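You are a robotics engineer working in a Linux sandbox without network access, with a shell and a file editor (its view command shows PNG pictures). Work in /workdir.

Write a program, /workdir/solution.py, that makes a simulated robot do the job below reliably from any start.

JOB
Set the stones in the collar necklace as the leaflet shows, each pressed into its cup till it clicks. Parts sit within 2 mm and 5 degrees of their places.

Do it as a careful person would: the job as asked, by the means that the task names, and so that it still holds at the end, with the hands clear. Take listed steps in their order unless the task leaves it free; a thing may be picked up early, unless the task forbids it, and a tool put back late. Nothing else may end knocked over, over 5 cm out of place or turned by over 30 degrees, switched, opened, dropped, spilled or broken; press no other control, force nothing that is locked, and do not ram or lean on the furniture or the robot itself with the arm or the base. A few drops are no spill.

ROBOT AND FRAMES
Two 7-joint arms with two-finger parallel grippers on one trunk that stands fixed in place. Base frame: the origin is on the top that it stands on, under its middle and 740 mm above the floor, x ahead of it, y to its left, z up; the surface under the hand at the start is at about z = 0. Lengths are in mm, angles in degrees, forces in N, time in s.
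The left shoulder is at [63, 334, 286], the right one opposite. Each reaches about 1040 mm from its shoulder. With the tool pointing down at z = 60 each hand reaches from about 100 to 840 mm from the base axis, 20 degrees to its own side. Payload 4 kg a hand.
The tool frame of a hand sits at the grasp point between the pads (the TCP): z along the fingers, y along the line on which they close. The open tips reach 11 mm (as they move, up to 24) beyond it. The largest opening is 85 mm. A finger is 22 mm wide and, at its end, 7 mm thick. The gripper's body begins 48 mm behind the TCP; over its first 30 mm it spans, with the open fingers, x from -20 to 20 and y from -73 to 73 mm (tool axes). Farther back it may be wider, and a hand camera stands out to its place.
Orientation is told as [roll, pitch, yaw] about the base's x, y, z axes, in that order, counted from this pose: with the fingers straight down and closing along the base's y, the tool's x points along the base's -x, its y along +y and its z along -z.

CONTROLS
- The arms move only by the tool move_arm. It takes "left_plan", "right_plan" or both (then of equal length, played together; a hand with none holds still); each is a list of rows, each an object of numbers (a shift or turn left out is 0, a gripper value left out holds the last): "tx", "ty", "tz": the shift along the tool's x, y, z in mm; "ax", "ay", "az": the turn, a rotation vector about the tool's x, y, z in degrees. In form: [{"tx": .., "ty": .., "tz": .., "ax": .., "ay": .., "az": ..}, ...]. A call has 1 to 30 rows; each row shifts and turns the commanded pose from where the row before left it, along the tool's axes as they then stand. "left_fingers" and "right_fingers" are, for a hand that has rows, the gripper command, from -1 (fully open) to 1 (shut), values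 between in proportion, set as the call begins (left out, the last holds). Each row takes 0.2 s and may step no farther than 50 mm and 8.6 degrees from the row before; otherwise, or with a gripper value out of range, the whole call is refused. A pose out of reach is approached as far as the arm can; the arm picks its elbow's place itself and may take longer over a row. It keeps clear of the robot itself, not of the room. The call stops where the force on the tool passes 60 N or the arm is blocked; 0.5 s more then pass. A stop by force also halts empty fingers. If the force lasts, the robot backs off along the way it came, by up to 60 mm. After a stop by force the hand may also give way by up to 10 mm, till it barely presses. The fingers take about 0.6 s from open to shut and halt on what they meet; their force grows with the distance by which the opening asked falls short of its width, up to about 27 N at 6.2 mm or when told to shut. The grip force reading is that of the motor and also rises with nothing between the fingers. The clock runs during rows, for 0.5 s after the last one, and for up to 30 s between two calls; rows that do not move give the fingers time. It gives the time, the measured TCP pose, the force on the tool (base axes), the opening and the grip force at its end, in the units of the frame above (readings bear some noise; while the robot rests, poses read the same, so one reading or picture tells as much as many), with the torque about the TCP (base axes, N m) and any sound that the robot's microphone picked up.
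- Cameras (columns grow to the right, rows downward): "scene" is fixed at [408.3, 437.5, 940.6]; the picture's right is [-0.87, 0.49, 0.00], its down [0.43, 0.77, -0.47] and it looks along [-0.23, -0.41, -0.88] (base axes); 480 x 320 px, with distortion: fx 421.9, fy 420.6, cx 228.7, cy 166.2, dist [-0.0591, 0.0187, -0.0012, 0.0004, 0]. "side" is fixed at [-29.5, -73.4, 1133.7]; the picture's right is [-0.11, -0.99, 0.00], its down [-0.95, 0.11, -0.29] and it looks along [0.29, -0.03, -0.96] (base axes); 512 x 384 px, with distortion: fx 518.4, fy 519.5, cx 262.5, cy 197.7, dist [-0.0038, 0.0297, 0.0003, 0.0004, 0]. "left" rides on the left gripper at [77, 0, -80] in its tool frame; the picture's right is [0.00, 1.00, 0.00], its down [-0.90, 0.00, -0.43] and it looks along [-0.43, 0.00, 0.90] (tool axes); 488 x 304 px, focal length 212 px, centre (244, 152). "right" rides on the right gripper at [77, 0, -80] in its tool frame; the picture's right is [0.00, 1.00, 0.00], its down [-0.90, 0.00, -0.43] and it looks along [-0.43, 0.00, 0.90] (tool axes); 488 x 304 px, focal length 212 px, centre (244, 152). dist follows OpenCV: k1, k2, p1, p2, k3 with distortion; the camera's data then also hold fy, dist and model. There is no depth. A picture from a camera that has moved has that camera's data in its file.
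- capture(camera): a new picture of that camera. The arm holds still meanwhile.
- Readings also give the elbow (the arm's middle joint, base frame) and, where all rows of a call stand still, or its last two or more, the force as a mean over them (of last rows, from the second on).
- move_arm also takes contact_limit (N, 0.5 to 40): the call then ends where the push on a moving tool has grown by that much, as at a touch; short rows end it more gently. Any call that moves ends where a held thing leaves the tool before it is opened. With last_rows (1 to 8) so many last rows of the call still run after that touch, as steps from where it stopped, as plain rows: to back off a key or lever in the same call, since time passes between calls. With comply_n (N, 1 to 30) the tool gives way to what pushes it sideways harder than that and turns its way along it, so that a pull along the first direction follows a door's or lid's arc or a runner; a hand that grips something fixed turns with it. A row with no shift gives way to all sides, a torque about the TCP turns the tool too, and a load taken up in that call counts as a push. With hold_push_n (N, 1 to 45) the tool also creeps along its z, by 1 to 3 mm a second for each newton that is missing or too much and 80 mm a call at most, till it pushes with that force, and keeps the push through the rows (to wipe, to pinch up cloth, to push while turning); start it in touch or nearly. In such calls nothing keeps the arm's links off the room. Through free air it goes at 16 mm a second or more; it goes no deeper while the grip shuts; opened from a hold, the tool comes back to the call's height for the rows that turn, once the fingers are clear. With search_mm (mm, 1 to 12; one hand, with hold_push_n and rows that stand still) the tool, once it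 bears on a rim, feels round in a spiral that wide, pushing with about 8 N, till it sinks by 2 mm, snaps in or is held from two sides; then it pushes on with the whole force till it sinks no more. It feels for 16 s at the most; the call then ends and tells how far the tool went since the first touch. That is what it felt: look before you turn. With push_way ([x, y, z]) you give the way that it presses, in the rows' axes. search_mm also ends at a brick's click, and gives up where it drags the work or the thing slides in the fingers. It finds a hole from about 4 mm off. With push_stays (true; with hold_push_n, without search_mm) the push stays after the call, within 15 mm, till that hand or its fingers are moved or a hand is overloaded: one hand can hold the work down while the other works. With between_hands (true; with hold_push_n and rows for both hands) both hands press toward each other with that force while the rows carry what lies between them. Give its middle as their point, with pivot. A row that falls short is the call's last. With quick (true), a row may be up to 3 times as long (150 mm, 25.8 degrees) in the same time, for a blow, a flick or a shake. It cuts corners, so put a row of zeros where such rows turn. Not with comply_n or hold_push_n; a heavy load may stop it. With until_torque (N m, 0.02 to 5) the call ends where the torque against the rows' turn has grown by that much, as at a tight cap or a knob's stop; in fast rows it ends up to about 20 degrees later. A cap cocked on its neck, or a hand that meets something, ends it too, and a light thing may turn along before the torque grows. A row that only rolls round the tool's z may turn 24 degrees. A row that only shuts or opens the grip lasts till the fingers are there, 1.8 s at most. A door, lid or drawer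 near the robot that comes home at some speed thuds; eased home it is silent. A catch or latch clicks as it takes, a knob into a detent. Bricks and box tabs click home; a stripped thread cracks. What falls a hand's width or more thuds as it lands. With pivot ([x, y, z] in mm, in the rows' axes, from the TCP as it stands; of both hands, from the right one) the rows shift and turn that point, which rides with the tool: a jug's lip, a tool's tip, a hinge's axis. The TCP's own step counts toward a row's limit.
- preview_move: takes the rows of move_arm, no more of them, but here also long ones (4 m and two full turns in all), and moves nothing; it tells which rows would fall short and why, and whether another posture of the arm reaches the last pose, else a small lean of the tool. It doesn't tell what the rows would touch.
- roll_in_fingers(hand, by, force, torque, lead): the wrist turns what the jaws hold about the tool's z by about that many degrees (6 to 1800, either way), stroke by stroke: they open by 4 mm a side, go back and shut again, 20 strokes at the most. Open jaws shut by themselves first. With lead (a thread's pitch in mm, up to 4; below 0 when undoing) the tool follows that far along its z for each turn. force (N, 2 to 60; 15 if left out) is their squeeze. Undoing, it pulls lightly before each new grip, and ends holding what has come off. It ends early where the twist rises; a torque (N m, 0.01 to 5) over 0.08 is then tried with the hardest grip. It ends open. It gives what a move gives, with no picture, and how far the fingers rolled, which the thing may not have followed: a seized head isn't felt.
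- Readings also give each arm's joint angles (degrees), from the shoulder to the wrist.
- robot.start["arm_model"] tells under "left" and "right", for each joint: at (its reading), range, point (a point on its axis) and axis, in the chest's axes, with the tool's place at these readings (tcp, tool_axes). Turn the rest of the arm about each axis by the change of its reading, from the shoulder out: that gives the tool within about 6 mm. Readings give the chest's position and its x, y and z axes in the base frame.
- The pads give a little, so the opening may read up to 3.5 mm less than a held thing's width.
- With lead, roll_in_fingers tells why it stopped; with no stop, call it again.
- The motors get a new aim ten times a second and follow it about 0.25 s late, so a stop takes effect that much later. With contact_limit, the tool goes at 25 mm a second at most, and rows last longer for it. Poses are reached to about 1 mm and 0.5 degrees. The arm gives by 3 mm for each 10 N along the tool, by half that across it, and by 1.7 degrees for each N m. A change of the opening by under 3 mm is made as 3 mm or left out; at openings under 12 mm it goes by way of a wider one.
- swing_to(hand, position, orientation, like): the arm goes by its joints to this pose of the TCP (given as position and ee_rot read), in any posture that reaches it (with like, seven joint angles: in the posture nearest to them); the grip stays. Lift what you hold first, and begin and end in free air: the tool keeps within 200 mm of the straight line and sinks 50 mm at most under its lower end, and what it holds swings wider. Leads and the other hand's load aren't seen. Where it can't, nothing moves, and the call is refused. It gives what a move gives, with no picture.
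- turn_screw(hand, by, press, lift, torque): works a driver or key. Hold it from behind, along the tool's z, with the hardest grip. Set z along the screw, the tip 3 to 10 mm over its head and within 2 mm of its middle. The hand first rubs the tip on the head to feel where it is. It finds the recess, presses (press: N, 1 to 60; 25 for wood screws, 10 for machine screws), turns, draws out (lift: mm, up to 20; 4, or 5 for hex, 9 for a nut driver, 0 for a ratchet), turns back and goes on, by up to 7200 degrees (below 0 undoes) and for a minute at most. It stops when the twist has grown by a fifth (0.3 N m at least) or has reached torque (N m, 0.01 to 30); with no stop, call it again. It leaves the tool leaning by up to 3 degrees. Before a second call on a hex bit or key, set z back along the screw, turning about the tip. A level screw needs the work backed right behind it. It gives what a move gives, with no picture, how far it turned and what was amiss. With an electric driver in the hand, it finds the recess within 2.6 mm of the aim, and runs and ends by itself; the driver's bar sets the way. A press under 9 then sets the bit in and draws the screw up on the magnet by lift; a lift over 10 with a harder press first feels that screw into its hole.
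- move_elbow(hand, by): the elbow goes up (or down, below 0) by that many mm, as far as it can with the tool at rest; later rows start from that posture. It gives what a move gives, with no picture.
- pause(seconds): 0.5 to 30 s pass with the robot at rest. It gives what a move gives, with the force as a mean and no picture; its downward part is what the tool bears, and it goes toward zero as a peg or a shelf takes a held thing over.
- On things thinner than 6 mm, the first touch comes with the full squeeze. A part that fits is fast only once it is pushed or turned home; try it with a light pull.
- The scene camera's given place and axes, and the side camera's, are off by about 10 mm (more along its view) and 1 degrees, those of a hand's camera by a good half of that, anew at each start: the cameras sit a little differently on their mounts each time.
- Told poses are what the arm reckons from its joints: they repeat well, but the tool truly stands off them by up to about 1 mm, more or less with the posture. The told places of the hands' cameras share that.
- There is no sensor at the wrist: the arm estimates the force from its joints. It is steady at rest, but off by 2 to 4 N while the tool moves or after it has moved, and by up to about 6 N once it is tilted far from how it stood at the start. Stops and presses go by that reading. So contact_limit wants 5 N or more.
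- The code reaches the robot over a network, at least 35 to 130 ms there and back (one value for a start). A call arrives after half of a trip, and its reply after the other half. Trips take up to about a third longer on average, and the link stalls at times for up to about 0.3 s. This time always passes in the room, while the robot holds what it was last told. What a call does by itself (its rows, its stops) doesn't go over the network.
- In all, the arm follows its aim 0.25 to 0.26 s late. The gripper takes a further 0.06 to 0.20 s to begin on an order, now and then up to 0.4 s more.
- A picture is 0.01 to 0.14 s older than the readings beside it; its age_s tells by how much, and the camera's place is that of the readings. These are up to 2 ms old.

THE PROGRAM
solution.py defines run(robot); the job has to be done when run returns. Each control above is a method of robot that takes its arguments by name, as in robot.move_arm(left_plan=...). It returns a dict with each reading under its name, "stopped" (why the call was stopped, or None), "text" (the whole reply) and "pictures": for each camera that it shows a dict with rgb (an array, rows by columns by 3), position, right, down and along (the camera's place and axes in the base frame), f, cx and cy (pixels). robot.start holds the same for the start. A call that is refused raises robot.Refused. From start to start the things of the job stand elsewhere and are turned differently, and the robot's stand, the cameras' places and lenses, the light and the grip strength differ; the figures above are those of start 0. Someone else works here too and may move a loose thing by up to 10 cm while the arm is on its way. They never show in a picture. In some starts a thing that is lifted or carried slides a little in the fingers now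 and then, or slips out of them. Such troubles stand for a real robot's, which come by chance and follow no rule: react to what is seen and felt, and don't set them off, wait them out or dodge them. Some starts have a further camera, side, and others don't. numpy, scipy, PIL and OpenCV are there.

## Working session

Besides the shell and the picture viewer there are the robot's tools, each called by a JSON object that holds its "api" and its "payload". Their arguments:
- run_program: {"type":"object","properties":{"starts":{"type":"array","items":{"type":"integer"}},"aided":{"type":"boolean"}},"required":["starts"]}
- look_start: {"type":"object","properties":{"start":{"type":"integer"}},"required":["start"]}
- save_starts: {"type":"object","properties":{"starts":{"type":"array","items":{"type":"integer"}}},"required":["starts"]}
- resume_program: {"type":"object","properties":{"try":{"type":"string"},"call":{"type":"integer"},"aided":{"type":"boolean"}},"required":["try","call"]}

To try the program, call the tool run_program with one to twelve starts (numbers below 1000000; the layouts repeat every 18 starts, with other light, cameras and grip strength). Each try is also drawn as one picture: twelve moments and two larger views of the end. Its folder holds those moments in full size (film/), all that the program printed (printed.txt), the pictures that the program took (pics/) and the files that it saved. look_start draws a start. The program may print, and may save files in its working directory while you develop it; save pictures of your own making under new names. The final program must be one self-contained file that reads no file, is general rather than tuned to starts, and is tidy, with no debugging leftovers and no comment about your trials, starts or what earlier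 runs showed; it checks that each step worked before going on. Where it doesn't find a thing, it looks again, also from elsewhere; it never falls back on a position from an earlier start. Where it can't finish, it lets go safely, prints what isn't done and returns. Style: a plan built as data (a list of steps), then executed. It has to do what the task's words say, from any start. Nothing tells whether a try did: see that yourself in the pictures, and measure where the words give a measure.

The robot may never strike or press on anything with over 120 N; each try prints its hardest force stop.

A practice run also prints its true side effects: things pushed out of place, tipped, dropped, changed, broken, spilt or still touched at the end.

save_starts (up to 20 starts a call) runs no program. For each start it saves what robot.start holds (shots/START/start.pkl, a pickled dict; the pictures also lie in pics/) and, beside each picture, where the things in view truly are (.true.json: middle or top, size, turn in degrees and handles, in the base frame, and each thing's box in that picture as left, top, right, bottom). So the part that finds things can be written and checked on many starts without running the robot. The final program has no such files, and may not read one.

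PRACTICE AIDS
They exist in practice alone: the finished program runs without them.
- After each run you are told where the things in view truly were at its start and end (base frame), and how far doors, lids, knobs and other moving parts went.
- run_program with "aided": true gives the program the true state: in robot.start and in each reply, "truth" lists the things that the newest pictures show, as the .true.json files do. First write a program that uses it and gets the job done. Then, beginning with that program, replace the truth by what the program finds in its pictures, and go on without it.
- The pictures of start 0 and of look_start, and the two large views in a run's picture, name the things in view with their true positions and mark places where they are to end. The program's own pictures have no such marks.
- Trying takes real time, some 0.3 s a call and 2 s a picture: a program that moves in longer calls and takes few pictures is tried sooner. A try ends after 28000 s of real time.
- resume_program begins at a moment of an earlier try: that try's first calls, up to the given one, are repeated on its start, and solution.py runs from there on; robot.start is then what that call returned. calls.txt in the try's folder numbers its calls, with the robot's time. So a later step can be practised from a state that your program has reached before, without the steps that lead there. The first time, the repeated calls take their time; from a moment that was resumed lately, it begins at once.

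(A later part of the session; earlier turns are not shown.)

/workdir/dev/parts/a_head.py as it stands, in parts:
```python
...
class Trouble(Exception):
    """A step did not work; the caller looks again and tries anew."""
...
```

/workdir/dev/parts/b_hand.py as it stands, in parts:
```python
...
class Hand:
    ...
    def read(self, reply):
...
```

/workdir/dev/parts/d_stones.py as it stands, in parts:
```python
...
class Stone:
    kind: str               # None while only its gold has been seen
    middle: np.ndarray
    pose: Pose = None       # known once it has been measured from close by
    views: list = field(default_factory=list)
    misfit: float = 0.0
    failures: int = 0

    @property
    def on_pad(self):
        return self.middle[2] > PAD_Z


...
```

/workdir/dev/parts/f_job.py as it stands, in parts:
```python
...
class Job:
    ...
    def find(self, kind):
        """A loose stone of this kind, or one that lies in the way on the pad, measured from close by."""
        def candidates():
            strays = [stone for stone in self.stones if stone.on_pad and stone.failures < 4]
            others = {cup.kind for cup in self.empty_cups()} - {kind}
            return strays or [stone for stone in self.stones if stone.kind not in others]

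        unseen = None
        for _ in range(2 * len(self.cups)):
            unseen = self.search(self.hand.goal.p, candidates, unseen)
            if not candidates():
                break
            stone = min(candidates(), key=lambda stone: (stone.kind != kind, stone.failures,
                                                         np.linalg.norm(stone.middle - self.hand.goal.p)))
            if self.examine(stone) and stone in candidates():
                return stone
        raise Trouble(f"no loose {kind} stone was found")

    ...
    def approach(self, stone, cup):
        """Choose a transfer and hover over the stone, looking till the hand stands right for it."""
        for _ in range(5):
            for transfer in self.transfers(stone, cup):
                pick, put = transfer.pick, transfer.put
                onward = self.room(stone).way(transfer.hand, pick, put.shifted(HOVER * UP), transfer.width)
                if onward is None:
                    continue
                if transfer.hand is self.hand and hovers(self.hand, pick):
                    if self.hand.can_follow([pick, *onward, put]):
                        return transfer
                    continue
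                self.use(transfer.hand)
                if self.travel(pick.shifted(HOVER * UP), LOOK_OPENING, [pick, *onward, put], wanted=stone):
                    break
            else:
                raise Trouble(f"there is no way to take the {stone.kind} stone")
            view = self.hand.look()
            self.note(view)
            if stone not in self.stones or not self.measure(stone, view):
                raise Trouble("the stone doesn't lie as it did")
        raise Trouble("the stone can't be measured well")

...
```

```bash
cd /workdir/dev; python - <<'E'
def sub(f,a,b):
    s=open(f).read(); assert s.count(a)==1,(f,a,s.count(a)); open(f,'w').write(s.replace(a,b))
S='parts/d_stones.py'; J='parts/f_job.py'
sub(S,'''    failures: int = 0
''','''    failures: int = 0
    in_the_way: bool = False    # it keeps the fingers from a neighbour
''')
sub(J,'''        """A loose stone of this kind, or one that lies in the way on the pad, measured from close by."""
''','''        """A loose stone of this kind, or one that lies on the pad or in the way, measured from close by."""
''')
sub(J,'''if stone.on_pad and stone.failures < 4]''','''if (stone.on_pad or stone.in_the_way) and stone.failures < 4]''')
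sub(J,'''            else:
                raise Trouble(f"there is no way to take''','''            else:
                for other in self.stones:
                    other.in_the_way = 0 < np.linalg.norm(other.middle - stone.middle) < 40
                raise Trouble(f"there is no way to take''')
E
python p3.py "[(5,'oval',(146,160),0),(5,'oval',(146,160),180),(5,'pearl',(147,160),90),(8,'pearl',(196,271),90)]" 30 | awk '{printf "%s | ", $0} NR%3==0{print ""}'; grep -n -A14 "T:pear \[196.0, 271" ../runs/021_start44/dbg.txt | cut -c1-180 | head -30
```

```text
5 oval (146, 160) 0 0 set:r5 0s | 5 oval (146, 160) 0 30 rescue:r3 set:r3 3s | 5 oval (146, 160) 0 60 set:r7 0s | 
5 oval (146, 160) 0 90 rescue:r5 set:r4 3s | 5 oval (146, 160) 0 120 set:r8 0s | 5 oval (146, 160) 0 150 rescue:r3 set:r3 3s | 
5 oval (146, 160) 0 180 set:r5 0s | 5 oval (146, 160) 0 210 rescue:r3 set:r3 3s | 5 oval (146, 160) 0 240 set:r7 0s | 
5 oval (146, 160) 0 270 rescue:r5 set:r4 3s | 5 oval (146, 160) 0 300 set:r8 0s | 5 oval (146, 160) 0 330 rescue:r3 set:r3 3s | 
5 oval (146, 160) 180 0 turn:r8 turn:r5 set:r3 1s | 5 oval (146, 160) 180 30 turn:r7 turn:r5 set:l3 2s | 5 oval (146, 160) 180 60 turn:r8 turn:r4 set:r4 2s | 
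5 oval (146, 160) 180 90 turn:r7 turn:r4 set:r4 2s | 5 oval (146, 160) 180 120 rescue:r3 turn:r6 turn:r5 set:l3 6s | 5 oval (146, 160) 180 150 turn:r6 turn:r5 set:r4 2s | 
5 oval (146, 160) 180 180 turn:r8 turn:r5 set:r3 1s | 5 oval (146, 160) 180 210 turn:r7 turn:r5 set:l3 2s | 5 oval (146, 160) 180 240 turn:r8 turn:r4 set:r4 2s | 
5 oval (146, 160) 180 270 turn:r7 turn:r4 set:r4 2s | 5 oval (146, 160) 180 300 rescue:r3 turn:r6 turn:r5 set:l3 7s | 5 oval (146, 160) 180 330 turn:r6 turn:r5 set:r4 2s | 
5 pearl (147, 160) 90 0 turn:r6 set:r3 1s | 5 pearl (147, 160) 90 30 rescue:r4 turn:r5 set:l3 4s | 5 pearl (147, 160) 90 60 rescue:r4 turn:r5 set:r3 4s | 
5 pearl (147, 160) 90 90 FAIL 3s | 5 pearl (147, 160) 90 120 rescue:r4 turn:r5 set:r3 3s | 5 pearl (147, 160) 90 150 rescue:r5 turn:r5 set:r3 3s | 
5 pearl (147, 160) 90 180 turn:r6 set:r3 2s | 5 pearl (147, 160) 90 210 rescue:r5 turn:r5 set:r3 4s | 5 pearl (147, 160) 90 240 rescue:r4 turn:r5 set:r3 4s | 
5 pearl (147, 160) 90 270 rescue:r3 turn:r5 set:l3 5s | 5 pearl (147, 160) 90 300 rescue:r4 turn:r5 set:l3 5s | 5 pearl (147, 160) 90 330 rescue:r4 turn:r5 set:l3 5s | 
8 pearl (196, 271) 90 0 turn:r5 set:r3 2s | 8 pearl (196, 271) 90 30 turn:r5 set:r3 1s | 8 pearl (196, 271) 90 60 shift:r2 turn:r5 set:r3 3s | 
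8 pearl (196, 271) 90 90 rescue:r2 turn:r5 set:r3 5s | 8 pearl (196, 271) 90 120 rescue:r2 turn:r5 set:r3 4s | 8 pearl (196, 271) 90 150 shift:r3 turn:r5 set:r3 1s | 
8 pearl (196, 271) 90 180 shift:r2 turn:r5 set:r3 4s | 8 pearl (196, 271) 90 210 turn:r5 set:r3 2s | 8 pearl (196, 271) 90 240 turn:r7 set:r3 1s | 
8 pearl (196, 271) 90 270 rescue:r2 turn:r4 set:r3 5s | 8 pearl (196, 271) 90 300 rescue:r2 turn:r4 set:r3 5s | 8 pearl (196, 271) 90 330 shift:r3 turn:r4 set:r3 4s | 
63:#154   fit pearl 1 (pearl [196.7 271.8 6.76] 90.00 -8.73 0.12) T:pear [196.0, 271.0, 7.0] y-9.0 t90
64:#157   fit pearl 2 (pearl [196.8 272.2 6.76] 90.00 -9.12 0.16) T:pear [196.0, 271.0, 7.0] y-9.0 t90
65-#157   plan turn () 0
66-#157   plan shift () 0
67-#157   plan rescue ((r 1.50 0 92) (r 1.90 0 103) (r 2.20 0 82) (r 2.30 -20 93) (r 2.30 0 113) (r 2.60 0 123)) 16
68:#160   fit pearl 3 (pearl [196.2 271.8 6.76] 90.00 -9.93 0.16) T:pear [196.0, 271.0, 7.0] y-9.0 t90
69-#160   plan turn () 0
70-#160   plan shift () 0
71-#160   plan rescue ((r 0.90 0 92) (r 1.20 0 102) (r 1.60 0 82) (r 2.00 -20 93) (r 2.20 0 113) (r 2.40 0 123)) 15
72-#164   took [-0.13 0.11 0.37] gap 11.90 12.01 held [5.00 -6.00 19.4] pitch -0.00 0.00 (79.10 57.50 3.40 66.60 -3.60 55.80 -85.20)
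73-#167   put [-0.08 0.23 -0.53] [2.80 0.00 2.80] (63.20 48.60 -6.50 86.40 6.60 45.30 -42.20)
74-#172   fit pearl 1 (pearl [272.6 168.7 16.8] 90.00 30.63 0.34) T:pear [273.0, 168.0, 17.0] y31.0 t90
75-#175   fit pearl 2 (pearl [273.1 168.0 16.8] 90.00 30.52 0.27) T:pear [273.0, 168.0, 17.0] y31.0 t90
76-#175   plan turn ((r 4.50 -15 54) (r 4.70 -10 55) (r 4.90 0 54) (r 5.10 -20 55) (r 5.20 47 235) (r 5.30 37 235)) 16
77-#178   fit pearl 3 (pearl [272.2 168.8 16.8] 90.00 30.57 0.27) T:pear [273.0, 168.0, 17.0] y31.0 t90
78-#178   plan turn ((r 3.10 -15 54) (r 3.30 -10 54) (r 3.50 0 54) (r 3.70 -20 54) (r 4.20 -5 54) (r 4.50 -25 55)) 16
79-#182   took [-0.33 0.31 -0.47] gap 13.70 13.52 held [-8.53 -0.00 23.5] pitch -15.00 47.00 (60.00 45.30 2.60 96.40 -27.90 34.30 -95.00)
80-#185   put [-0.32 0.89 -0.01] [-1.70 0.00 -2.30] (89.20 70.90 31.80 61.00 16.80 65.30 -113.00)
81-#190   fit pearl 1 (pearl [419.6 170.4 15.2] 0.00 43.52 0.11) T:pear [419.0, 171.0, 16.0] y-15.0 t0
82-#190   plan set ((r 2.50 0 94) (r 2.60 0 64) (r 2.90 0 154) (r 2.90 0 184) (r 3.00 0 214) (r 3.10 0 244)) 20
```

```bash
cd /workdir; ls; cat dev/build.sh; wc -l dev/parts/*; cat dev/parts/a_head.py dev/parts/b_hand.py
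```

```text
__pycache__
dev
pics
runs
shots
solution.py
start0
#!/bin/bash
# build.sh [final | extra files]
cd /workdir
if [ "$1" = final ]; then cat dev/parts/[a-z]_*.py | grep -v '# DBG$' > solution.py
else cat dev/parts/[a-z]_*.py dev/debug.py "$@" > solution.py; fi
python -m py_compile solution.py && wc -l solution.py
  181 dev/parts/a_head.py
  287 dev/parts/b_hand.py
  209 dev/parts/c_necklace.py
  335 dev/parts/d_stones.py
  269 dev/parts/e_plan.py
  476 dev/parts/f_job.py
 1757 total
"""Set the stones in the collar necklace, in the order of the leaflet.

Each hand calibrates its camera on the necklace.  The stones are then found, turned gem up where
they lie otherwise, carried to their cups, seated, and pressed with the shut fingertips till they
snap in.  Lengths are in mm, angles in degrees, forces in N.
"""
import functools
import itertools
from dataclasses import dataclass, field, replace

import cv2
import numpy as np
from scipy.ndimage import find_objects, median_filter
from scipy.optimize import least_squares
from scipy.spatial import ConvexHull
from scipy.spatial.transform import Rotation

# ------------------------------------------------------------------------------------------------
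# The leaflet and the parts
# ------------------------------------------------------------------------------------------------

# The leaflet's steps: (step, kind of stone, its cup's place along and across the necklace's axis,
# from the middle of the neck ring).
LEAFLET = [
    (2, "pearl", 69.3, 29.2), (2, "pearl", 69.3, -29.2),
    (2, "pearl", 28.8, 71.2), (2, "pearl", 28.8, -71.2),
    (3, "round", 75.0, 0.0), (3, "round", 53.1, 54.1), (3, "round", 53.1, -54.1),
    (4, "oval", 102.0, 20.4), (4, "oval", 102.0, -20.4),
    (4, "oval", 58.4, 87.6), (4, "oval", 58.4, -87.6),
    (5, "square", 86.8, 58.2), (5, "square", 86.8, -58.2),
    (6, "teardrop", 167.0, 0.0), (6, "hexagon", 131.0, 0.0),
]

TABLE_Z, MAT_Z, PAD_Z, RIM_Z = 0.0, 10.0, 22.0, 27.0
SEATED_Z, HOME_Z = 25.3, 24.0         # a stone's underside, loose in its cup and snapped in
MAT_BOX = (-79.5, 197.3, -348.3, 348.3)   # extents along and across the necklace's axis
PAD_BOX = (-73.0, 190.3, -109.5, 109.5)
RIM_WIDTH = 1.95                      # from a stone's outline to the outside of its cup
NECK_RING = (-2.5, 60.5)              # its middle along the axis, and its radius
STONE_HEIGHT, BAND_TOP, CHAMFER = 12.0, 6.6, 0.7

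# The parts of the robot that stand on the table, as (x, y, radius, top).
COLUMNS = np.array([(0, 0, 48, 1000), (48, 0, 28, 125), (60, 330, 52, 1000), (60, -330, 52, 1000)], float)


def polygon(half_length, half_width, corners):
    angles = np.arange(corners) * 2 * np.pi / corners
    return np.column_stack([half_length * np.cos(angles), half_width * np.sin(angles)])


# The outlines of the stones as they sit in the necklace, counterclockwise.
OUTLINES = {
    "pearl": polygon(7, 7, 12),
    "round": polygon(9, 9, 12),
    "oval": polygon(11, 7.5, 12),
    "square": np.array([(9.2, 1.4), (1.4, 9.2), (-1.4, 9.2), (-9.2, 1.4),
                        (-9.2, -1.4), (-1.4, -9.2), (1.4, -9.2), (9.2, -1.4)]),
    "hexagon": polygon(10.5, 10.5, 6),
    "teardrop": np.array([(14, 0), (12.66, 5), (9, 8.66), (4, 10), (-1, 8.66), (-8.8, 4.2),
                          (-13.3, 0), (-8.8, -4.2), (-1, -8.66), (4, -10), (9, -8.66), (12.66, -5)]),
}
RADII = {kind: np.linalg.norm(outline, axis=1).max() for kind, outline in OUTLINES.items()}
SYMMETRY = {"pearl": 30, "round": 30, "oval": 180, "square": 90, "hexagon": 60, "teardrop": 360}


class Trouble(Exception):
    """A step did not work; the caller looks again and tries anew."""


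# ------------------------------------------------------------------------------------------------
# Geometry
# ------------------------------------------------------------------------------------------------

UP = np.array([0.0, 0.0, 1.0])
FINGERS_DOWN = np.diag([-1.0, 1.0, -1.0])


def unit(vector):
    return vector / np.linalg.norm(vector, axis=-1, keepdims=True)


def turn(rotation_vector):
    return Rotation.from_rotvec(np.array(rotation_vector, float), degrees=True).as_matrix()


def turn_vector(matrix):
    return Rotation.from_matrix(matrix).as_rotvec(degrees=True)


def about_z(angle):
    cos, sin = np.cos(np.radians(angle)), np.sin(np.radians(angle))
    return np.array([[cos, -sin, 0], [sin, cos, 0], [0, 0, 1.0]])


def bearing(vector):
    return float(np.degrees(np.arctan2(vector[1], vector[0])))


def heading(angle):
    return about_z(angle)[:, 0]


def wrap(angle, period=360.0):
    return (angle + period / 2) % period - period / 2


def angle_between(a, b):
    return float(np.degrees(np.arctan2(np.linalg.norm(np.cross(a, b)), np.dot(a, b))))


@dataclass
class Pose:
    p: np.ndarray
    R: np.ndarray

    def __call__(self, points):
        return np.asarray(points, float) @ self.R.T + self.p

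    def local(self, points):
        return (np.asarray(points, float) - self.p) @ self.R

    def __matmul__(self, other):
        return Pose(self(other.p), self.R @ other.R)

    def inverse(self):
        return Pose(-self.p @ self.R, self.R.T)

    def shifted(self, shift):
        return Pose(self.p + shift, self.R)

    def at_height(self, z):
        return Pose(np.array([self.p[0], self.p[1], z]), self.R)

    @property
    def tilt(self):
        return angle_between(self.R[:, 2], UP)


def tool_pose(point, yaw, pitch=0.0):
    """The tool pointing down; a positive pitch lifts the camera's side, about the closing line."""
    return Pose(np.array(point, float), about_z(yaw) @ turn([0, pitch, 0]) @ FINGERS_DOWN)


def yaw_and_lean(rotation):
    """Split a tool orientation into a turn about the vertical and the lean that follows it."""
    whole = rotation @ FINGERS_DOWN
    yaw = float(np.degrees(np.arctan2(whole[1, 0] - whole[0, 1], whole[0, 0] + whole[1, 1])))
    return yaw, turn_vector(about_z(-yaw) @ whole)


def with_z(points, z):
    points = np.asarray(points, float)
    return np.concatenate([points, np.full(points.shape[:-1] + (1,), float(z))], axis=-1)


def edge_normals(outline):
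    along = unit(np.roll(outline, -1, axis=0) - outline)
    return np.column_stack([along[:, 1], -along[:, 0]])


def grown(outline, by):
    after = edge_normals(outline)
    before = np.roll(after, 1, axis=0)
    return outline + by * (before + after) / (1 + (before * after).sum(axis=1, keepdims=True))


def along_outline(outline, count):
    """Evenly spaced points of an outline, with their outward normals."""
    edges = np.roll(outline, -1, axis=0) - outline
    lengths = np.linalg.norm(edges, axis=1)
    starts = np.concatenate([[0], np.cumsum(lengths)])
    way = (np.arange(count) + 0.5) * starts[-1] / count
    edge = np.searchsorted(starts, way) - 1
    points = outline[edge] + edges[edge] * ((way - starts[edge]) / lengths[edge])[:, None]
    return points, edge_normals(outline)[edge]


def box_corners(xs, ys, zs):
    return np.array(list(itertools.product(xs, ys, zs)), float)


# ------------------------------------------------------------------------------------------------
# Hands and their cameras
# ------------------------------------------------------------------------------------------------

FULL_OPENING, PAD_HALF_WIDTH, PAD_THICKNESS = 85.0, 11.0, 7.0
CAMERA_IN_TOOL = np.array([77.0, 0.0, -80.0])
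UPPER_ARM, FOREARM, WRIST_TO_TCP = 421.0, 314.5, 310.0
PARK_RADIUS, PARK_Z = 295.0, 300.0
PRESS_FORCES = (18, 26, 32, 38, 44, 49)
SIDEWAYS_GIVE = 0.4     # how far the arm yields to a sideways push, in mm per N


def tip_reach(opening):
    """How far the fingertips stand beyond the TCP; the fingers swing on links of 57 mm."""
    return 24.4 - 57 + float(np.sqrt(57 ** 2 - (opening / 2 - 5.5) ** 2))


def finger_solids(opening):
    """The corners of the convex pieces of both fingers, in the tool frame."""
    tip, inner = tip_reach(opening), opening / 2
    pieces = [
        box_corners((-11, 11), (inner, inner + PAD_THICKNESS), (tip - 38, tip)),
        box_corners((-8, 8), (inner + 6, inner + 15), (tip - 45, tip - 6)),
        np.vstack([box_corners((-15, 15), (inner + 1, inner + 24), (tip - 38, tip - 48)),
                   box_corners((-21, 21), (4, 50 + 0.32 * opening), (-52,))]),
    ]
    palm = box_corners((-32, 32), (-42, 42), (-52, -70))
    return [piece * [1, side, 1] for piece in pieces for side in (1, -1)] + [palm]


def sample(image, pixels):
    """Bilinear values of an image at (column, row) places."""
    flat = np.ascontiguousarray(pixels.reshape(-1, pixels.shape[-2], 2), np.float32)
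    values = cv2.remap(image, flat, None, cv2.INTER_LINEAR, borderMode=cv2.BORDER_CONSTANT)
    return values.reshape(pixels.shape[:-1] + image.shape[2:])


def fill_hull(image, pixels, value):
    hull = cv2.convexHull(np.round(np.clip(pixels, -4000, 4000) * 16).astype(np.int32))
    cv2.fillConvexPoly(image, hull, value, shift=4)


class View:
    """A picture of a hand's camera, with the tool's pose and opening at that time."""

    def __init__(self, hand, picture):
        self.hand, self.rgb = hand, picture["rgb"]
        self.focal = picture["f"]
        self.middle = np.array([picture["cx"], picture["cy"]]) - 0.5
        axes = np.column_stack([picture["right"], picture["down"], picture["along"]])
        self.told = Pose(np.array(picture["position"], float), turn(turn_vector(axes)))
        self.told_tool, self.opening = hand.told, hand.opening
        self.refresh()

    def refresh(self):
        """Apply the hand's present calibration, and mark what the fingers leave in sight."""
        self.camera = self.camera_with(self.hand.mount).shifted(-self.hand.bias)
        self.tool = self.told_tool.shifted(-self.hand.bias)
        hidden = np.zeros(self.rgb.shape[:2], np.uint8)
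        for solid in finger_solids(self.opening):
            fill_hull(hidden, self.pixels(self.tool(solid)), 1)
        self.free = 1.0 - cv2.dilate(hidden, np.ones((3, 3), np.uint8)).astype(np.float32)
        self.beside_stones = self.beside_necklace = self.free

    def camera_with(self, mount):
        return self.told @ Pose(mount[:3], turn(mount[3:]))

    def pixels(self, points, camera=None):
        local = (camera or self.camera).local(points)
        return local[..., :2] / np.maximum(local[..., 2:], 1.0) * self.focal + self.middle

    def rays(self, pixels):
        return with_z((np.asarray(pixels, float) - self.middle) / self.focal, 1) @ self.camera.R.T

    def on_level(self, pixels, z):
        rays = self.rays(pixels)
        return self.camera.p + rays * (z - self.camera.p[2]) / np.minimum(rays[..., 2:], -1e-3)

    def covers(self, point, radius=8.0):
        """Whether the picture shows a place and its surroundings well."""
        around = np.vstack([point + with_z(polygon(radius, radius, 8), 0), point])
        to_camera, sight = self.camera.p - point, np.linspace(point, self.camera.p, 25)[:, None]
        hidden = (np.linalg.norm(sight[..., :2] - COLUMNS[:, :2], axis=2) < COLUMNS[:, 2] + 4) & (
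            sight[..., 2] < COLUMNS[:, 3])
        return bool(np.linalg.norm(to_camera) < 380 and angle_between(to_camera, UP) < 52
                    and not hidden.any() and sample(self.free, self.pixels(around)).min() > 0.5)


class Hand:
    """One arm with its gripper and camera.  Poses are in the frame in which the board was measured."""

    def __init__(self, robot, side):
        self.robot, self.side = robot, side
        self.outward = 1 if side == "left" else -1
        model = robot.start["arm_model"][side]
        chest = np.array(robot.start["chest position"], float)
        self.shoulder = chest + [model["point"][0][0], model["point"][0][1], model["point"][1][2]]
        self.roll_sign = np.sign(model["axis"][6][2])
        self.mount = np.zeros(6)    # the camera's shift and turn from where it is told to be
        self.bias = np.zeros(3)     # told position less true position
        self.white = np.ones(3)     # the colour that this camera gives to the grey mat
        self.parked = False
        self.snapped = False        # a stone was heard to snap in, and not to pop out since
        self.read(robot.start)
        self.aim = self.told        # the commanded pose, a mean over so many readings
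        self.readings = 2

    def read(self, reply):
        angles = reply[self.side + "_ee_rot"]
        self.told = Pose(np.array(reply[self.side + "_position"], float),
                         Rotation.from_euler("xyz", angles, degrees=True).as_matrix() @ FINGERS_DOWN)
        self.force = np.array(reply[self.side + "_wrist_force"], float)
        self.opening = reply[self.side + "_finger_gap"]
        self.joints = reply[self.side + "_joint angles"]
        heard = str(reply.get("heard"))
        if "snap" in heard or "pop" in heard:
            self.snapped = heard.rfind("snap") > heard.rfind("pop")

    @property
    def pose(self):
        return self.told.shifted(-self.bias)

    @property
    def goal(self):
        """The commanded pose, from which the next rows start."""
        return self.aim.shifted(-self.bias)

    def look(self):
        return View(self, self.robot.capture(camera=self.side)["pictures"][self.side])

    def rows(self, poses, step=45.0, angle=8.0):
        """The rows that lead through these poses, each with the commanded pose at its end."""
        rows, at = [], self.aim
        for pose in poses:
            shift = pose.p + self.bias - at.p
            spin = turn_vector(at.R.T @ pose.R)
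            if np.linalg.norm(spin) < 0.02:
                spin = np.zeros(3)
            count = int(np.ceil(max(np.linalg.norm(shift) / step, np.linalg.norm(spin) / angle, 1)))
            for _ in range(count):
                values = np.concatenate([shift @ at.R, spin]) / count
                at = Pose(at.p + shift / count, at.R @ turn(spin / count))
                rows.append((dict(zip(("tx", "ty", "tz", "ax", "ay", "az"), values.tolist())), at))
        return rows

    def command(self, control, **arguments):
        """Call a control that moves the arm; tell whether it ended at an expected touch."""
        try:
            reply = getattr(self.robot, control)(**arguments)
        except self.robot.Refused as refusal:
            raise Trouble(str(refusal)) from refusal
        self.read(reply)
        short = [text for key, text in reply.items() if "out of reach" in key]
        touched = "as much as was asked" in (reply["stopped"] or "")
        if short or (reply["stopped"] and not touched):
            self.aim, self.readings = self.told, 1
            raise Trouble(reply["stopped"] or f"the {self.side} arm fell short at {short[0]}")
        return touched

    def move(self, *poses, step=45.0, opening=None, contact=None, pushing=False):
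        """Go through the poses.  With a contact limit, tell whether the tool touched something."""
        rows = self.rows(poses, step)
        options = {} if contact is None else {"contact_limit": contact}
        if opening is not None:
            options[self.side + "_fingers"] = float(1 - 2 * min(opening / FULL_OPENING, 1))
        for first in range(0, len(rows), 30):
            part, before = rows[first:first + 30], self.aim
            touched = self.command("move_arm", **{self.side + "_plan": [row for row, _ in part]}, **options)
            self.aim = part[-1][1]
            if touched:
                way = unit(self.aim.p - before.p)
                self.aim, self.readings = self.aim.shifted(way * ((self.told.p - self.aim.p) @ way)), 2
                return True
        LOG.append((NCALL[0], self.side, (self.told.p - self.aim.p).round(2), np.round(turn_vector(self.told.R @ self.aim.R.T), 2), len(rows), self.readings))  # DBG
        if contact is None and not pushing and len(rows) > 1:
            self.readings = min(self.readings + 1, 6)
            self.aim = self.aim.shifted((self.told.p - self.aim.p) / self.readings)
        return False

    def grip(self, opening):
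        self.move(self.goal, opening=opening)

    def make_up(self, point):
        """Aim beyond a point that friction in the joints leaves the tool short of; by how much."""
        lead = np.zeros(3)
        for _ in range(2):
            short = point - self.pose.p
            if np.linalg.norm(short) > 1.2:
                lead += np.clip(short, -4, 4)
                self.move(Pose(point + lead, self.goal.R), pushing=True)
                say('   made up', short, point - self.pose.p)  # DBG
        return lead

    def probe(self, pose):
        """Come down on a pose from above with about 8 N; how far over it the tool comes to rest."""
        self.move(self.goal.at_height(pose.p[2] + 5), *(pose.shifted(z * UP) for z in (5, 3, 1, -1, -4)),
                  pushing=True)
        return self.pose.p[2] - pose.p[2]

    def press(self, pose, unloaded):
        """Push harder step by step till something snaps, aiming aside so that the push stays plumb."""
        for force in PRESS_FORCES:
            if self.snapped:
                return
            felt, lead = self.force - unloaded, self.goal.p - pose.p
            lead = (lead + SIDEWAYS_GIVE * felt * [1, 1, 0]) * np.clip(force / max(felt[2], 1.0), 0.8, 2.5)
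            self.move(pose.shifted(np.clip(lead, [-10, -10, -36], [10, 10, 0])), pushing=True)
            say('   press', lead, self.pose.p - pose.p, self.force - unloaded, self.snapped)  # DBG

    def polar(self, pose):
        """Radius and bearing from the shoulder, height, yaw against that bearing, and lean."""
        offset = pose.p - self.shoulder
        yaw, lean = yaw_and_lean(pose.R)
        return np.array([np.hypot(*offset[:2]), bearing(offset), pose.p[2],
                         (yaw - bearing(offset)) % 360, *lean])

    def from_polar(self, values):
        radius, direction, z, twist = values[:4]
        point = with_z((self.shoulder + radius * heading(direction))[:2], z)
        return Pose(point, about_z(direction + twist) @ turn(values[4:]) @ FINGERS_DOWN)

    def route(self, *poses, start=None):
        """A way round the shoulder through the poses that keeps the last joint off its ends."""
        at = self.polar(start or self.goal)
        by_joint = 180 + self.roll_sign * self.joints[6]
        if np.allclose(at, self.polar(self.goal)) and np.linalg.norm(at[4:]) < 15:
            at[3] = by_joint + wrap(at[3] - by_joint)
        way = []
        for pose in poses:
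            to = self.polar(pose)
            change = to - at
            arc = np.radians(abs(change[1])) * max(at[0], to[0])
            angle = np.hypot(change[1] + change[3], np.linalg.norm(change[4:]))
            count = int(np.ceil(max(np.hypot(arc, np.hypot(change[0], change[2])) / 42, angle / 7.5, 1)))
            way += [self.from_polar(at + change * i / count) for i in range(1, count + 1)]
            at = to
        return way

    def can_follow(self, way):
        """Ask the robot whether the arm gets along this way."""
        keep = np.unique(np.linspace(0, len(way) - 1, min(len(way), 30)).round().astype(int))
        rows = self.rows([way[i] for i in keep], step=1000.0, angle=180.0)
        reply = self.robot.preview_move(**{self.side + "_plan": [row for row, _ in rows]})
        say('   preview', [text for key, text in reply.items() if "fall short" in key]) if any("fall short" in key for key in reply) else 0  # DBG
        return not any("fall short" in key for key in reply)

    def strain(self, pose):
        """How awkward a pose is with the elbow up: 0 is easy, from 1 on it is out of reach."""
        to_wrist = pose.p - WRIST_TO_TCP * pose.R[:, 2] - self.shoulder
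        span = np.linalg.norm(to_wrist)
        if not 250 < span < 725:
            return 2.0
        pitch_axis = unit(np.cross(UP, to_wrist))
        drop = np.arccos((span ** 2 + FOREARM ** 2 - UPPER_ARM ** 2) / (2 * span * FOREARM))
        forearm = turn(pitch_axis * np.degrees(drop)) @ to_wrist / span
        bend_axis = unit(np.cross(forearm, pose.R[:, 2]))
        bend = angle_between(forearm, pose.R[:, 2])
        swivel = angle_between(bend_axis, pitch_axis)
        roll = angle_between(bend_axis, -pose.R[:, 1])
        return max(0.0, (290 - span) / 40, (span - 680) / 45, (25 - bend) / 18, (bend - 95) / 17,
                   (swivel - 80) / 40, (roll - 120) / 35)

    def beside_shoulder(self, direction):
        twist = 90 if self.polar(self.goal)[3] < 180 else 270
        return self.from_polar(np.array([PARK_RADIUS, self.outward * direction, PARK_Z, twist, 0, 0, 0]))

    def swing(self, pose):
        """Go to a pose by the joints, ending with the elbow up and the wrist unflipped."""
        _, direction, _, twist = self.polar(pose)[:4]
        like = [-direction, 25, 0, 100, 0, 55, self.roll_sign * (twist - 180)]
        angles = Rotation.from_matrix(pose.R @ FINGERS_DOWN).as_euler("xyz", degrees=True)
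        self.command("swing_to", hand=self.side, position=(pose.p + self.bias).tolist(),
                     orientation=angles.tolist(), like=[float(angle) for angle in like])
        self.aim, self.readings = self.told, 1

    def park(self):
        """Fold the arm away to the rear, where the other arm has room beside its base."""
        if not self.parked:
            self.move(*self.route(self.beside_shoulder(0), self.beside_shoulder(140)), opening=0)
            self.parked = True

    def unpark(self):
        if self.parked:
            self.parked = False
            self.move(*self.route(self.beside_shoulder(0)))
```

```bash
cd /workdir; cat dev/parts/c_necklace.py
```

```text
# ------------------------------------------------------------------------------------------------
# Seeing the necklace
# ------------------------------------------------------------------------------------------------

CUP_OUTLINES = {kind: grown(outline, RIM_WIDTH) for kind, outline in OUTLINES.items()}
NECKLACE_MIDDLE = np.array([95.0, 0.0, 0.0])


@dataclass(eq=False)
class Cup:
    step: int
    kind: str
    place: np.ndarray       # in the necklace's frame, at the height of the rim
    filled: bool = False


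def necklace_pose(x, y, yaw):
    """The necklace's frame: on the table under the middle of the neck ring, x toward the pendant."""
    return Pose(np.array([x, y, 0.0]), about_z(yaw))


def outside_box(points, box):
    """How far points lie outside a rectangle; below 0 inside it."""
    return np.maximum(np.maximum(box[0] - points[..., 0], points[..., 0] - box[1]),
                      np.maximum(box[2] - points[..., 1], points[..., 1] - box[3]))


def level_grid(xs, ys, z):
    return with_z(np.stack(np.meshgrid(xs, ys, indexing="ij"), axis=-1), z)


def wire_points(cups):
    """Points along the neck ring and along the links that join it and the cups."""
    ring = polygon(NECK_RING[1], NECK_RING[1], 72) + (NECK_RING[0], 0)
    places = [cup.place[:2] for cup in cups]
    links = [(a, b) for a, b in itertools.combinations(places, 2) if np.linalg.norm(a - b) < 43]
    links += [(place, 0.75 * place) for place in places if np.linalg.norm(place) < 80]
    return np.vstack([ring] + [np.linspace(a, b, 8) for a, b in links])


class Board:
    """Mat and pad, and on them the necklace, which slides a little between its pins."""

    def __init__(self, necklace, cups):
        self.frame = self.necklace = necklace
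        self.cups, self.wires = cups, wire_points(cups)
        self.lost = False       # a cup wasn't where it was expected

    def in_reach(self, point):
        """Whether a loose stone can lie there: on the table before the leaflet, off the robot's feet."""
        return (-40 < point[0] < self.frame.p[0] - MAT_BOX[0] + 5 and -560 < point[1] < 400
                and all(np.linalg.norm(point[:2] - COLUMNS[:, :2], axis=1) > COLUMNS[:, 2]))

    def floor_under(self, points):
        local = self.frame.local(points)
        return np.select([outside_box(local, PAD_BOX) < 0, outside_box(local, MAT_BOX) < 0],
                         [PAD_Z, MAT_Z], TABLE_Z)

    def height_under(self, points):
        """The height of what a stone would lie on, the necklace's cups included."""
        heights, local = self.floor_under(points), self.necklace.local(points)[..., None, :2]
        for cup in self.cups:
            outline = OUTLINES[cup.kind]
            beyond = ((local - outline - cup.place[:2]) * edge_normals(outline)).sum(axis=-1).max(axis=-1)
            heights = np.select([beyond < 0.6, beyond < RIM_WIDTH], [SEATED_Z, RIM_Z], heights)
        return heights

    def mat_colour(self, views):
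        grid = self.frame(level_grid(np.arange(-60, 180, 6), np.r_[-330:-130:6, 130:330:6], MAT_Z))
        seen = [(view, view.pixels(grid)) for view in views]
        colour = np.median(np.vstack([sample(view.rgb, pixels)[sample(view.free, pixels) > 0.99]
                                      for view, pixels in seen]), axis=0)
        return colour / colour[1]

    def mask(self, view):
        """Mark in a view what lies beside the set stones, and what beside the whole necklace."""
        def cover(image, outline, top):
            prism = np.vstack([with_z(outline, PAD_Z), with_z(outline, top)])
            fill_hull(image, view.pixels(self.necklace(prism)), 0)

        view.beside_stones = view.free.copy()
        for cup in self.cups:
            if cup.filled:
                cover(view.beside_stones, grown(OUTLINES[cup.kind], 1.5) + cup.place[:2], HOME_Z + STONE_HEIGHT)
        view.beside_necklace = view.beside_stones.copy()
        for cup in self.cups:
            cover(view.beside_necklace, grown(CUP_OUTLINES[cup.kind], 1.0) + cup.place[:2], RIM_Z)
        for point in self.wires:
            cover(view.beside_necklace, point + polygon(3.3, 3.3, 6), RIM_Z - 1)

    def relocate(self, view):
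        """Move the whole board to where a picture shows the necklace, if that is far from where it was."""
        middle, yaw = self.necklace(NECKLACE_MIDDLE), bearing(self.necklace.R[:, 0])
        score, necklace, _ = match_necklace(view, self.cups, middle, 110, yaw + np.arange(-30, 31, 2))
        if score > 0.4 and np.linalg.norm(necklace(NECKLACE_MIDDLE) - middle) > 6:
            self.frame = self.necklace = necklace
        self.lost = False

    def follow(self, view):
        """Bring the necklace's pose up to date by the empty cups in a picture; where each was seen."""
        cups = [cup for cup in self.cups if not cup.filled and view.covers(self.necklace(cup.place), 1)]
        if not cups:
            return {}
        necklace = slide_onto_rims(view, self.necklace, cups)
        seen = {cup: view.on_level(pixel, RIM_Z) for cup, pixel in sight_cups(view, necklace, cups)}
        if seen:
            places, found = np.array([cup.place for cup in seen]), self.necklace.local(list(seen.values()))
            arms = places - places.mean(axis=0)
            spin = about_z(np.degrees(np.cross(arms, found - places)[:, 2].sum() / ((arms ** 2).sum() + 60 ** 2)))
            self.necklace = self.necklace @ Pose(found.mean(axis=0) - spin @ places.mean(axis=0), spin)
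        return seen


def brightness(view):
    return cv2.GaussianBlur(view.rgb.astype(np.float32) @ np.float32([0.7, 0.3, 0]), (0, 0), 0.5)


def match_necklace(view, cups, around, reach, yaws, scales=(1.0,)):
    """Slide the pattern of the cups over the rectified picture; the best score, pose and scale."""
    cell, corner = 2.0, np.array([10.0, -100.0])
    pattern = np.zeros((86 * 4, 101 * 4), np.uint8)
    for cup in cups:
        fill_hull(pattern, ((CUP_OUTLINES[cup.kind] + cup.place[:2] - corner) / cell * 4 + 1.5)[:, ::-1], 255)
    pattern = cv2.resize(pattern, (101, 86), interpolation=cv2.INTER_AREA).astype(np.float32)
    pattern = cv2.GaussianBlur(pattern, (0, 0), 0.8)
    image = np.sqrt(brightness(view))
    image = np.where(view.free > 0.5, image, np.percentile(image, 10)).astype(np.float32)
    centre = corner + np.array(pattern.shape) * cell / 2
    xs, ys = (np.arange(-reach, size * cell + reach, cell) for size in pattern.shape)
    best = (-1.0, None, 1.0)
    for yaw, scale in itertools.product(yaws, scales):
        frame = Pose(with_z(around[:2], 0), about_z(yaw))
        grid = level_grid((xs + corner[0] - centre[0]) * scale, (ys + corner[1] - centre[1]) * scale, RIM_Z)
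        flat = cv2.GaussianBlur(sample(image, view.pixels(frame(grid))), (0, 0), 0.6)
        flat[::2, ::2] += 0.3       # a grain that keeps blank parts from matching
        _, score, _, (column, row) = cv2.minMaxLoc(cv2.matchTemplate(flat, pattern, cv2.TM_CCOEFF_NORMED))
        if score > best[0]:
            origin = frame(with_z((np.array([xs[row], ys[column]]) - centre) * scale, 0))
            best = (score, necklace_pose(origin[0], origin[1], yaw), scale)
    return best


def slide_onto_rims(view, necklace, cups):
    """The necklace's pose, shifted so that the outlines of these cups are bright inside and dark outside."""
    image, score = np.log(brightness(view) + 10), 0.0
    shifts = level_grid(np.arange(-7, 8), np.arange(-7, 8), 0).reshape(-1, 1, 3)
    for cup in cups:
        points, normals = along_outline(CUP_OUTLINES[cup.kind], 36)
        inner, outer = (view.pixels(necklace(with_z(points + side * normals, 0) + cup.place + shifts))
                        for side in (-1.0, 1.2))
        fall = np.clip(sample(image, inner) - sample(image, outer), -0.6, 0.6)
        score += (fall * sample(view.free, inner) * sample(view.free, outer)).sum(axis=1)
    return necklace.shifted(necklace.R @ shifts[score.argmax(), 0])


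def measure_cup(view, image, necklace, kind, place, reach):
    """Fit a cup's bright rim near its expected place; the cup's middle, or None."""
    points, normals = along_outline(CUP_OUTLINES[kind], 48)
    design = np.column_stack([normals, np.ones(len(normals))])
    fit = np.zeros(3)       # shift along and across, and swelling by glare
    for span in (reach, 1.3, 1.0):
        offsets = np.arange(-span - 0.4, span + 0.41, 0.1)
        line = (points + place[:2] + fit[:2])[:, None] + normals[:, None] * (offsets + fit[2])[:, None]
        pixels = view.pixels(necklace(with_z(line, RIM_Z)))
        profile = sample(image, pixels)
        fall = profile[:, :-8] - profile[:, 8:]
        peak = fall.argmax(axis=1)
        seen = (sample(view.free, pixels).min(axis=1) > 0.5) & (fall.max(axis=1) > 4)
        seen &= (peak > 0) & (peak < fall.shape[1] - 1)
        if seen.mean() < 0.6:
            return None
        found, weights = offsets[4:-4][peak], seen.astype(float)
        for _ in range(8):
            change = np.linalg.lstsq(design * weights[:, None], found * weights, rcond=None)[0]
            misses = found - design @ change
            weights = seen / np.sqrt(1 + (misses / 0.25) ** 2)
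        fit += change
    if (seen & (abs(misses) < 0.5)).mean() < 0.62 or abs(fit[2]) > 0.8:
        return None
    return necklace(place + [fit[0], fit[1], 0])


def sight_cups(view, necklace, cups, scale=1.0, reach=2.0):
    """The empty cups that a picture shows, as pairs of cup and pixel."""
    image, sightings = brightness(view), []
    for cup in cups:
        middle = measure_cup(view, image, necklace, cup.kind, cup.place * [scale, scale, 1], reach)
        if middle is not None:
            sightings.append((cup, view.pixels(middle)))
    return sightings


def adjust(sighted, necklace):
    """The camera's mount and the necklace's pose that best explain the cups in several pictures."""
    def misses(values):
        pose, parts = necklace_pose(*values[6:9]), [values[:6] / [6, 6, 10, 1, 1, 1]]
        for (view, sightings), error in zip(sighted, values[9:].reshape(-1, 6)):
            camera = view.camera_with(values[:6]).shifted(-view.hand.bias) @ Pose(error[:3], turn(error[3:]))
            pixels = view.pixels(pose([cup.place for cup, _ in sightings]), camera)
            parts += [(pixels - [pixel for _, pixel in sightings]).ravel() / 0.15,
                      error / [0.25, 0.25, 0.25, 0.04, 0.04, 0.04]]
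        return np.concatenate(parts)

    start = np.concatenate([sighted[0][0].hand.mount, necklace.p[:2], [bearing(necklace.R[:, 0])],
                            np.zeros(6 * len(sighted))])
    result = least_squares(misses, start, loss="soft_l1", f_scale=2.0, max_nfev=40)
    return result.x[:6], necklace_pose(*result.x[6:9]), float(np.median(abs(result.fun)))
```

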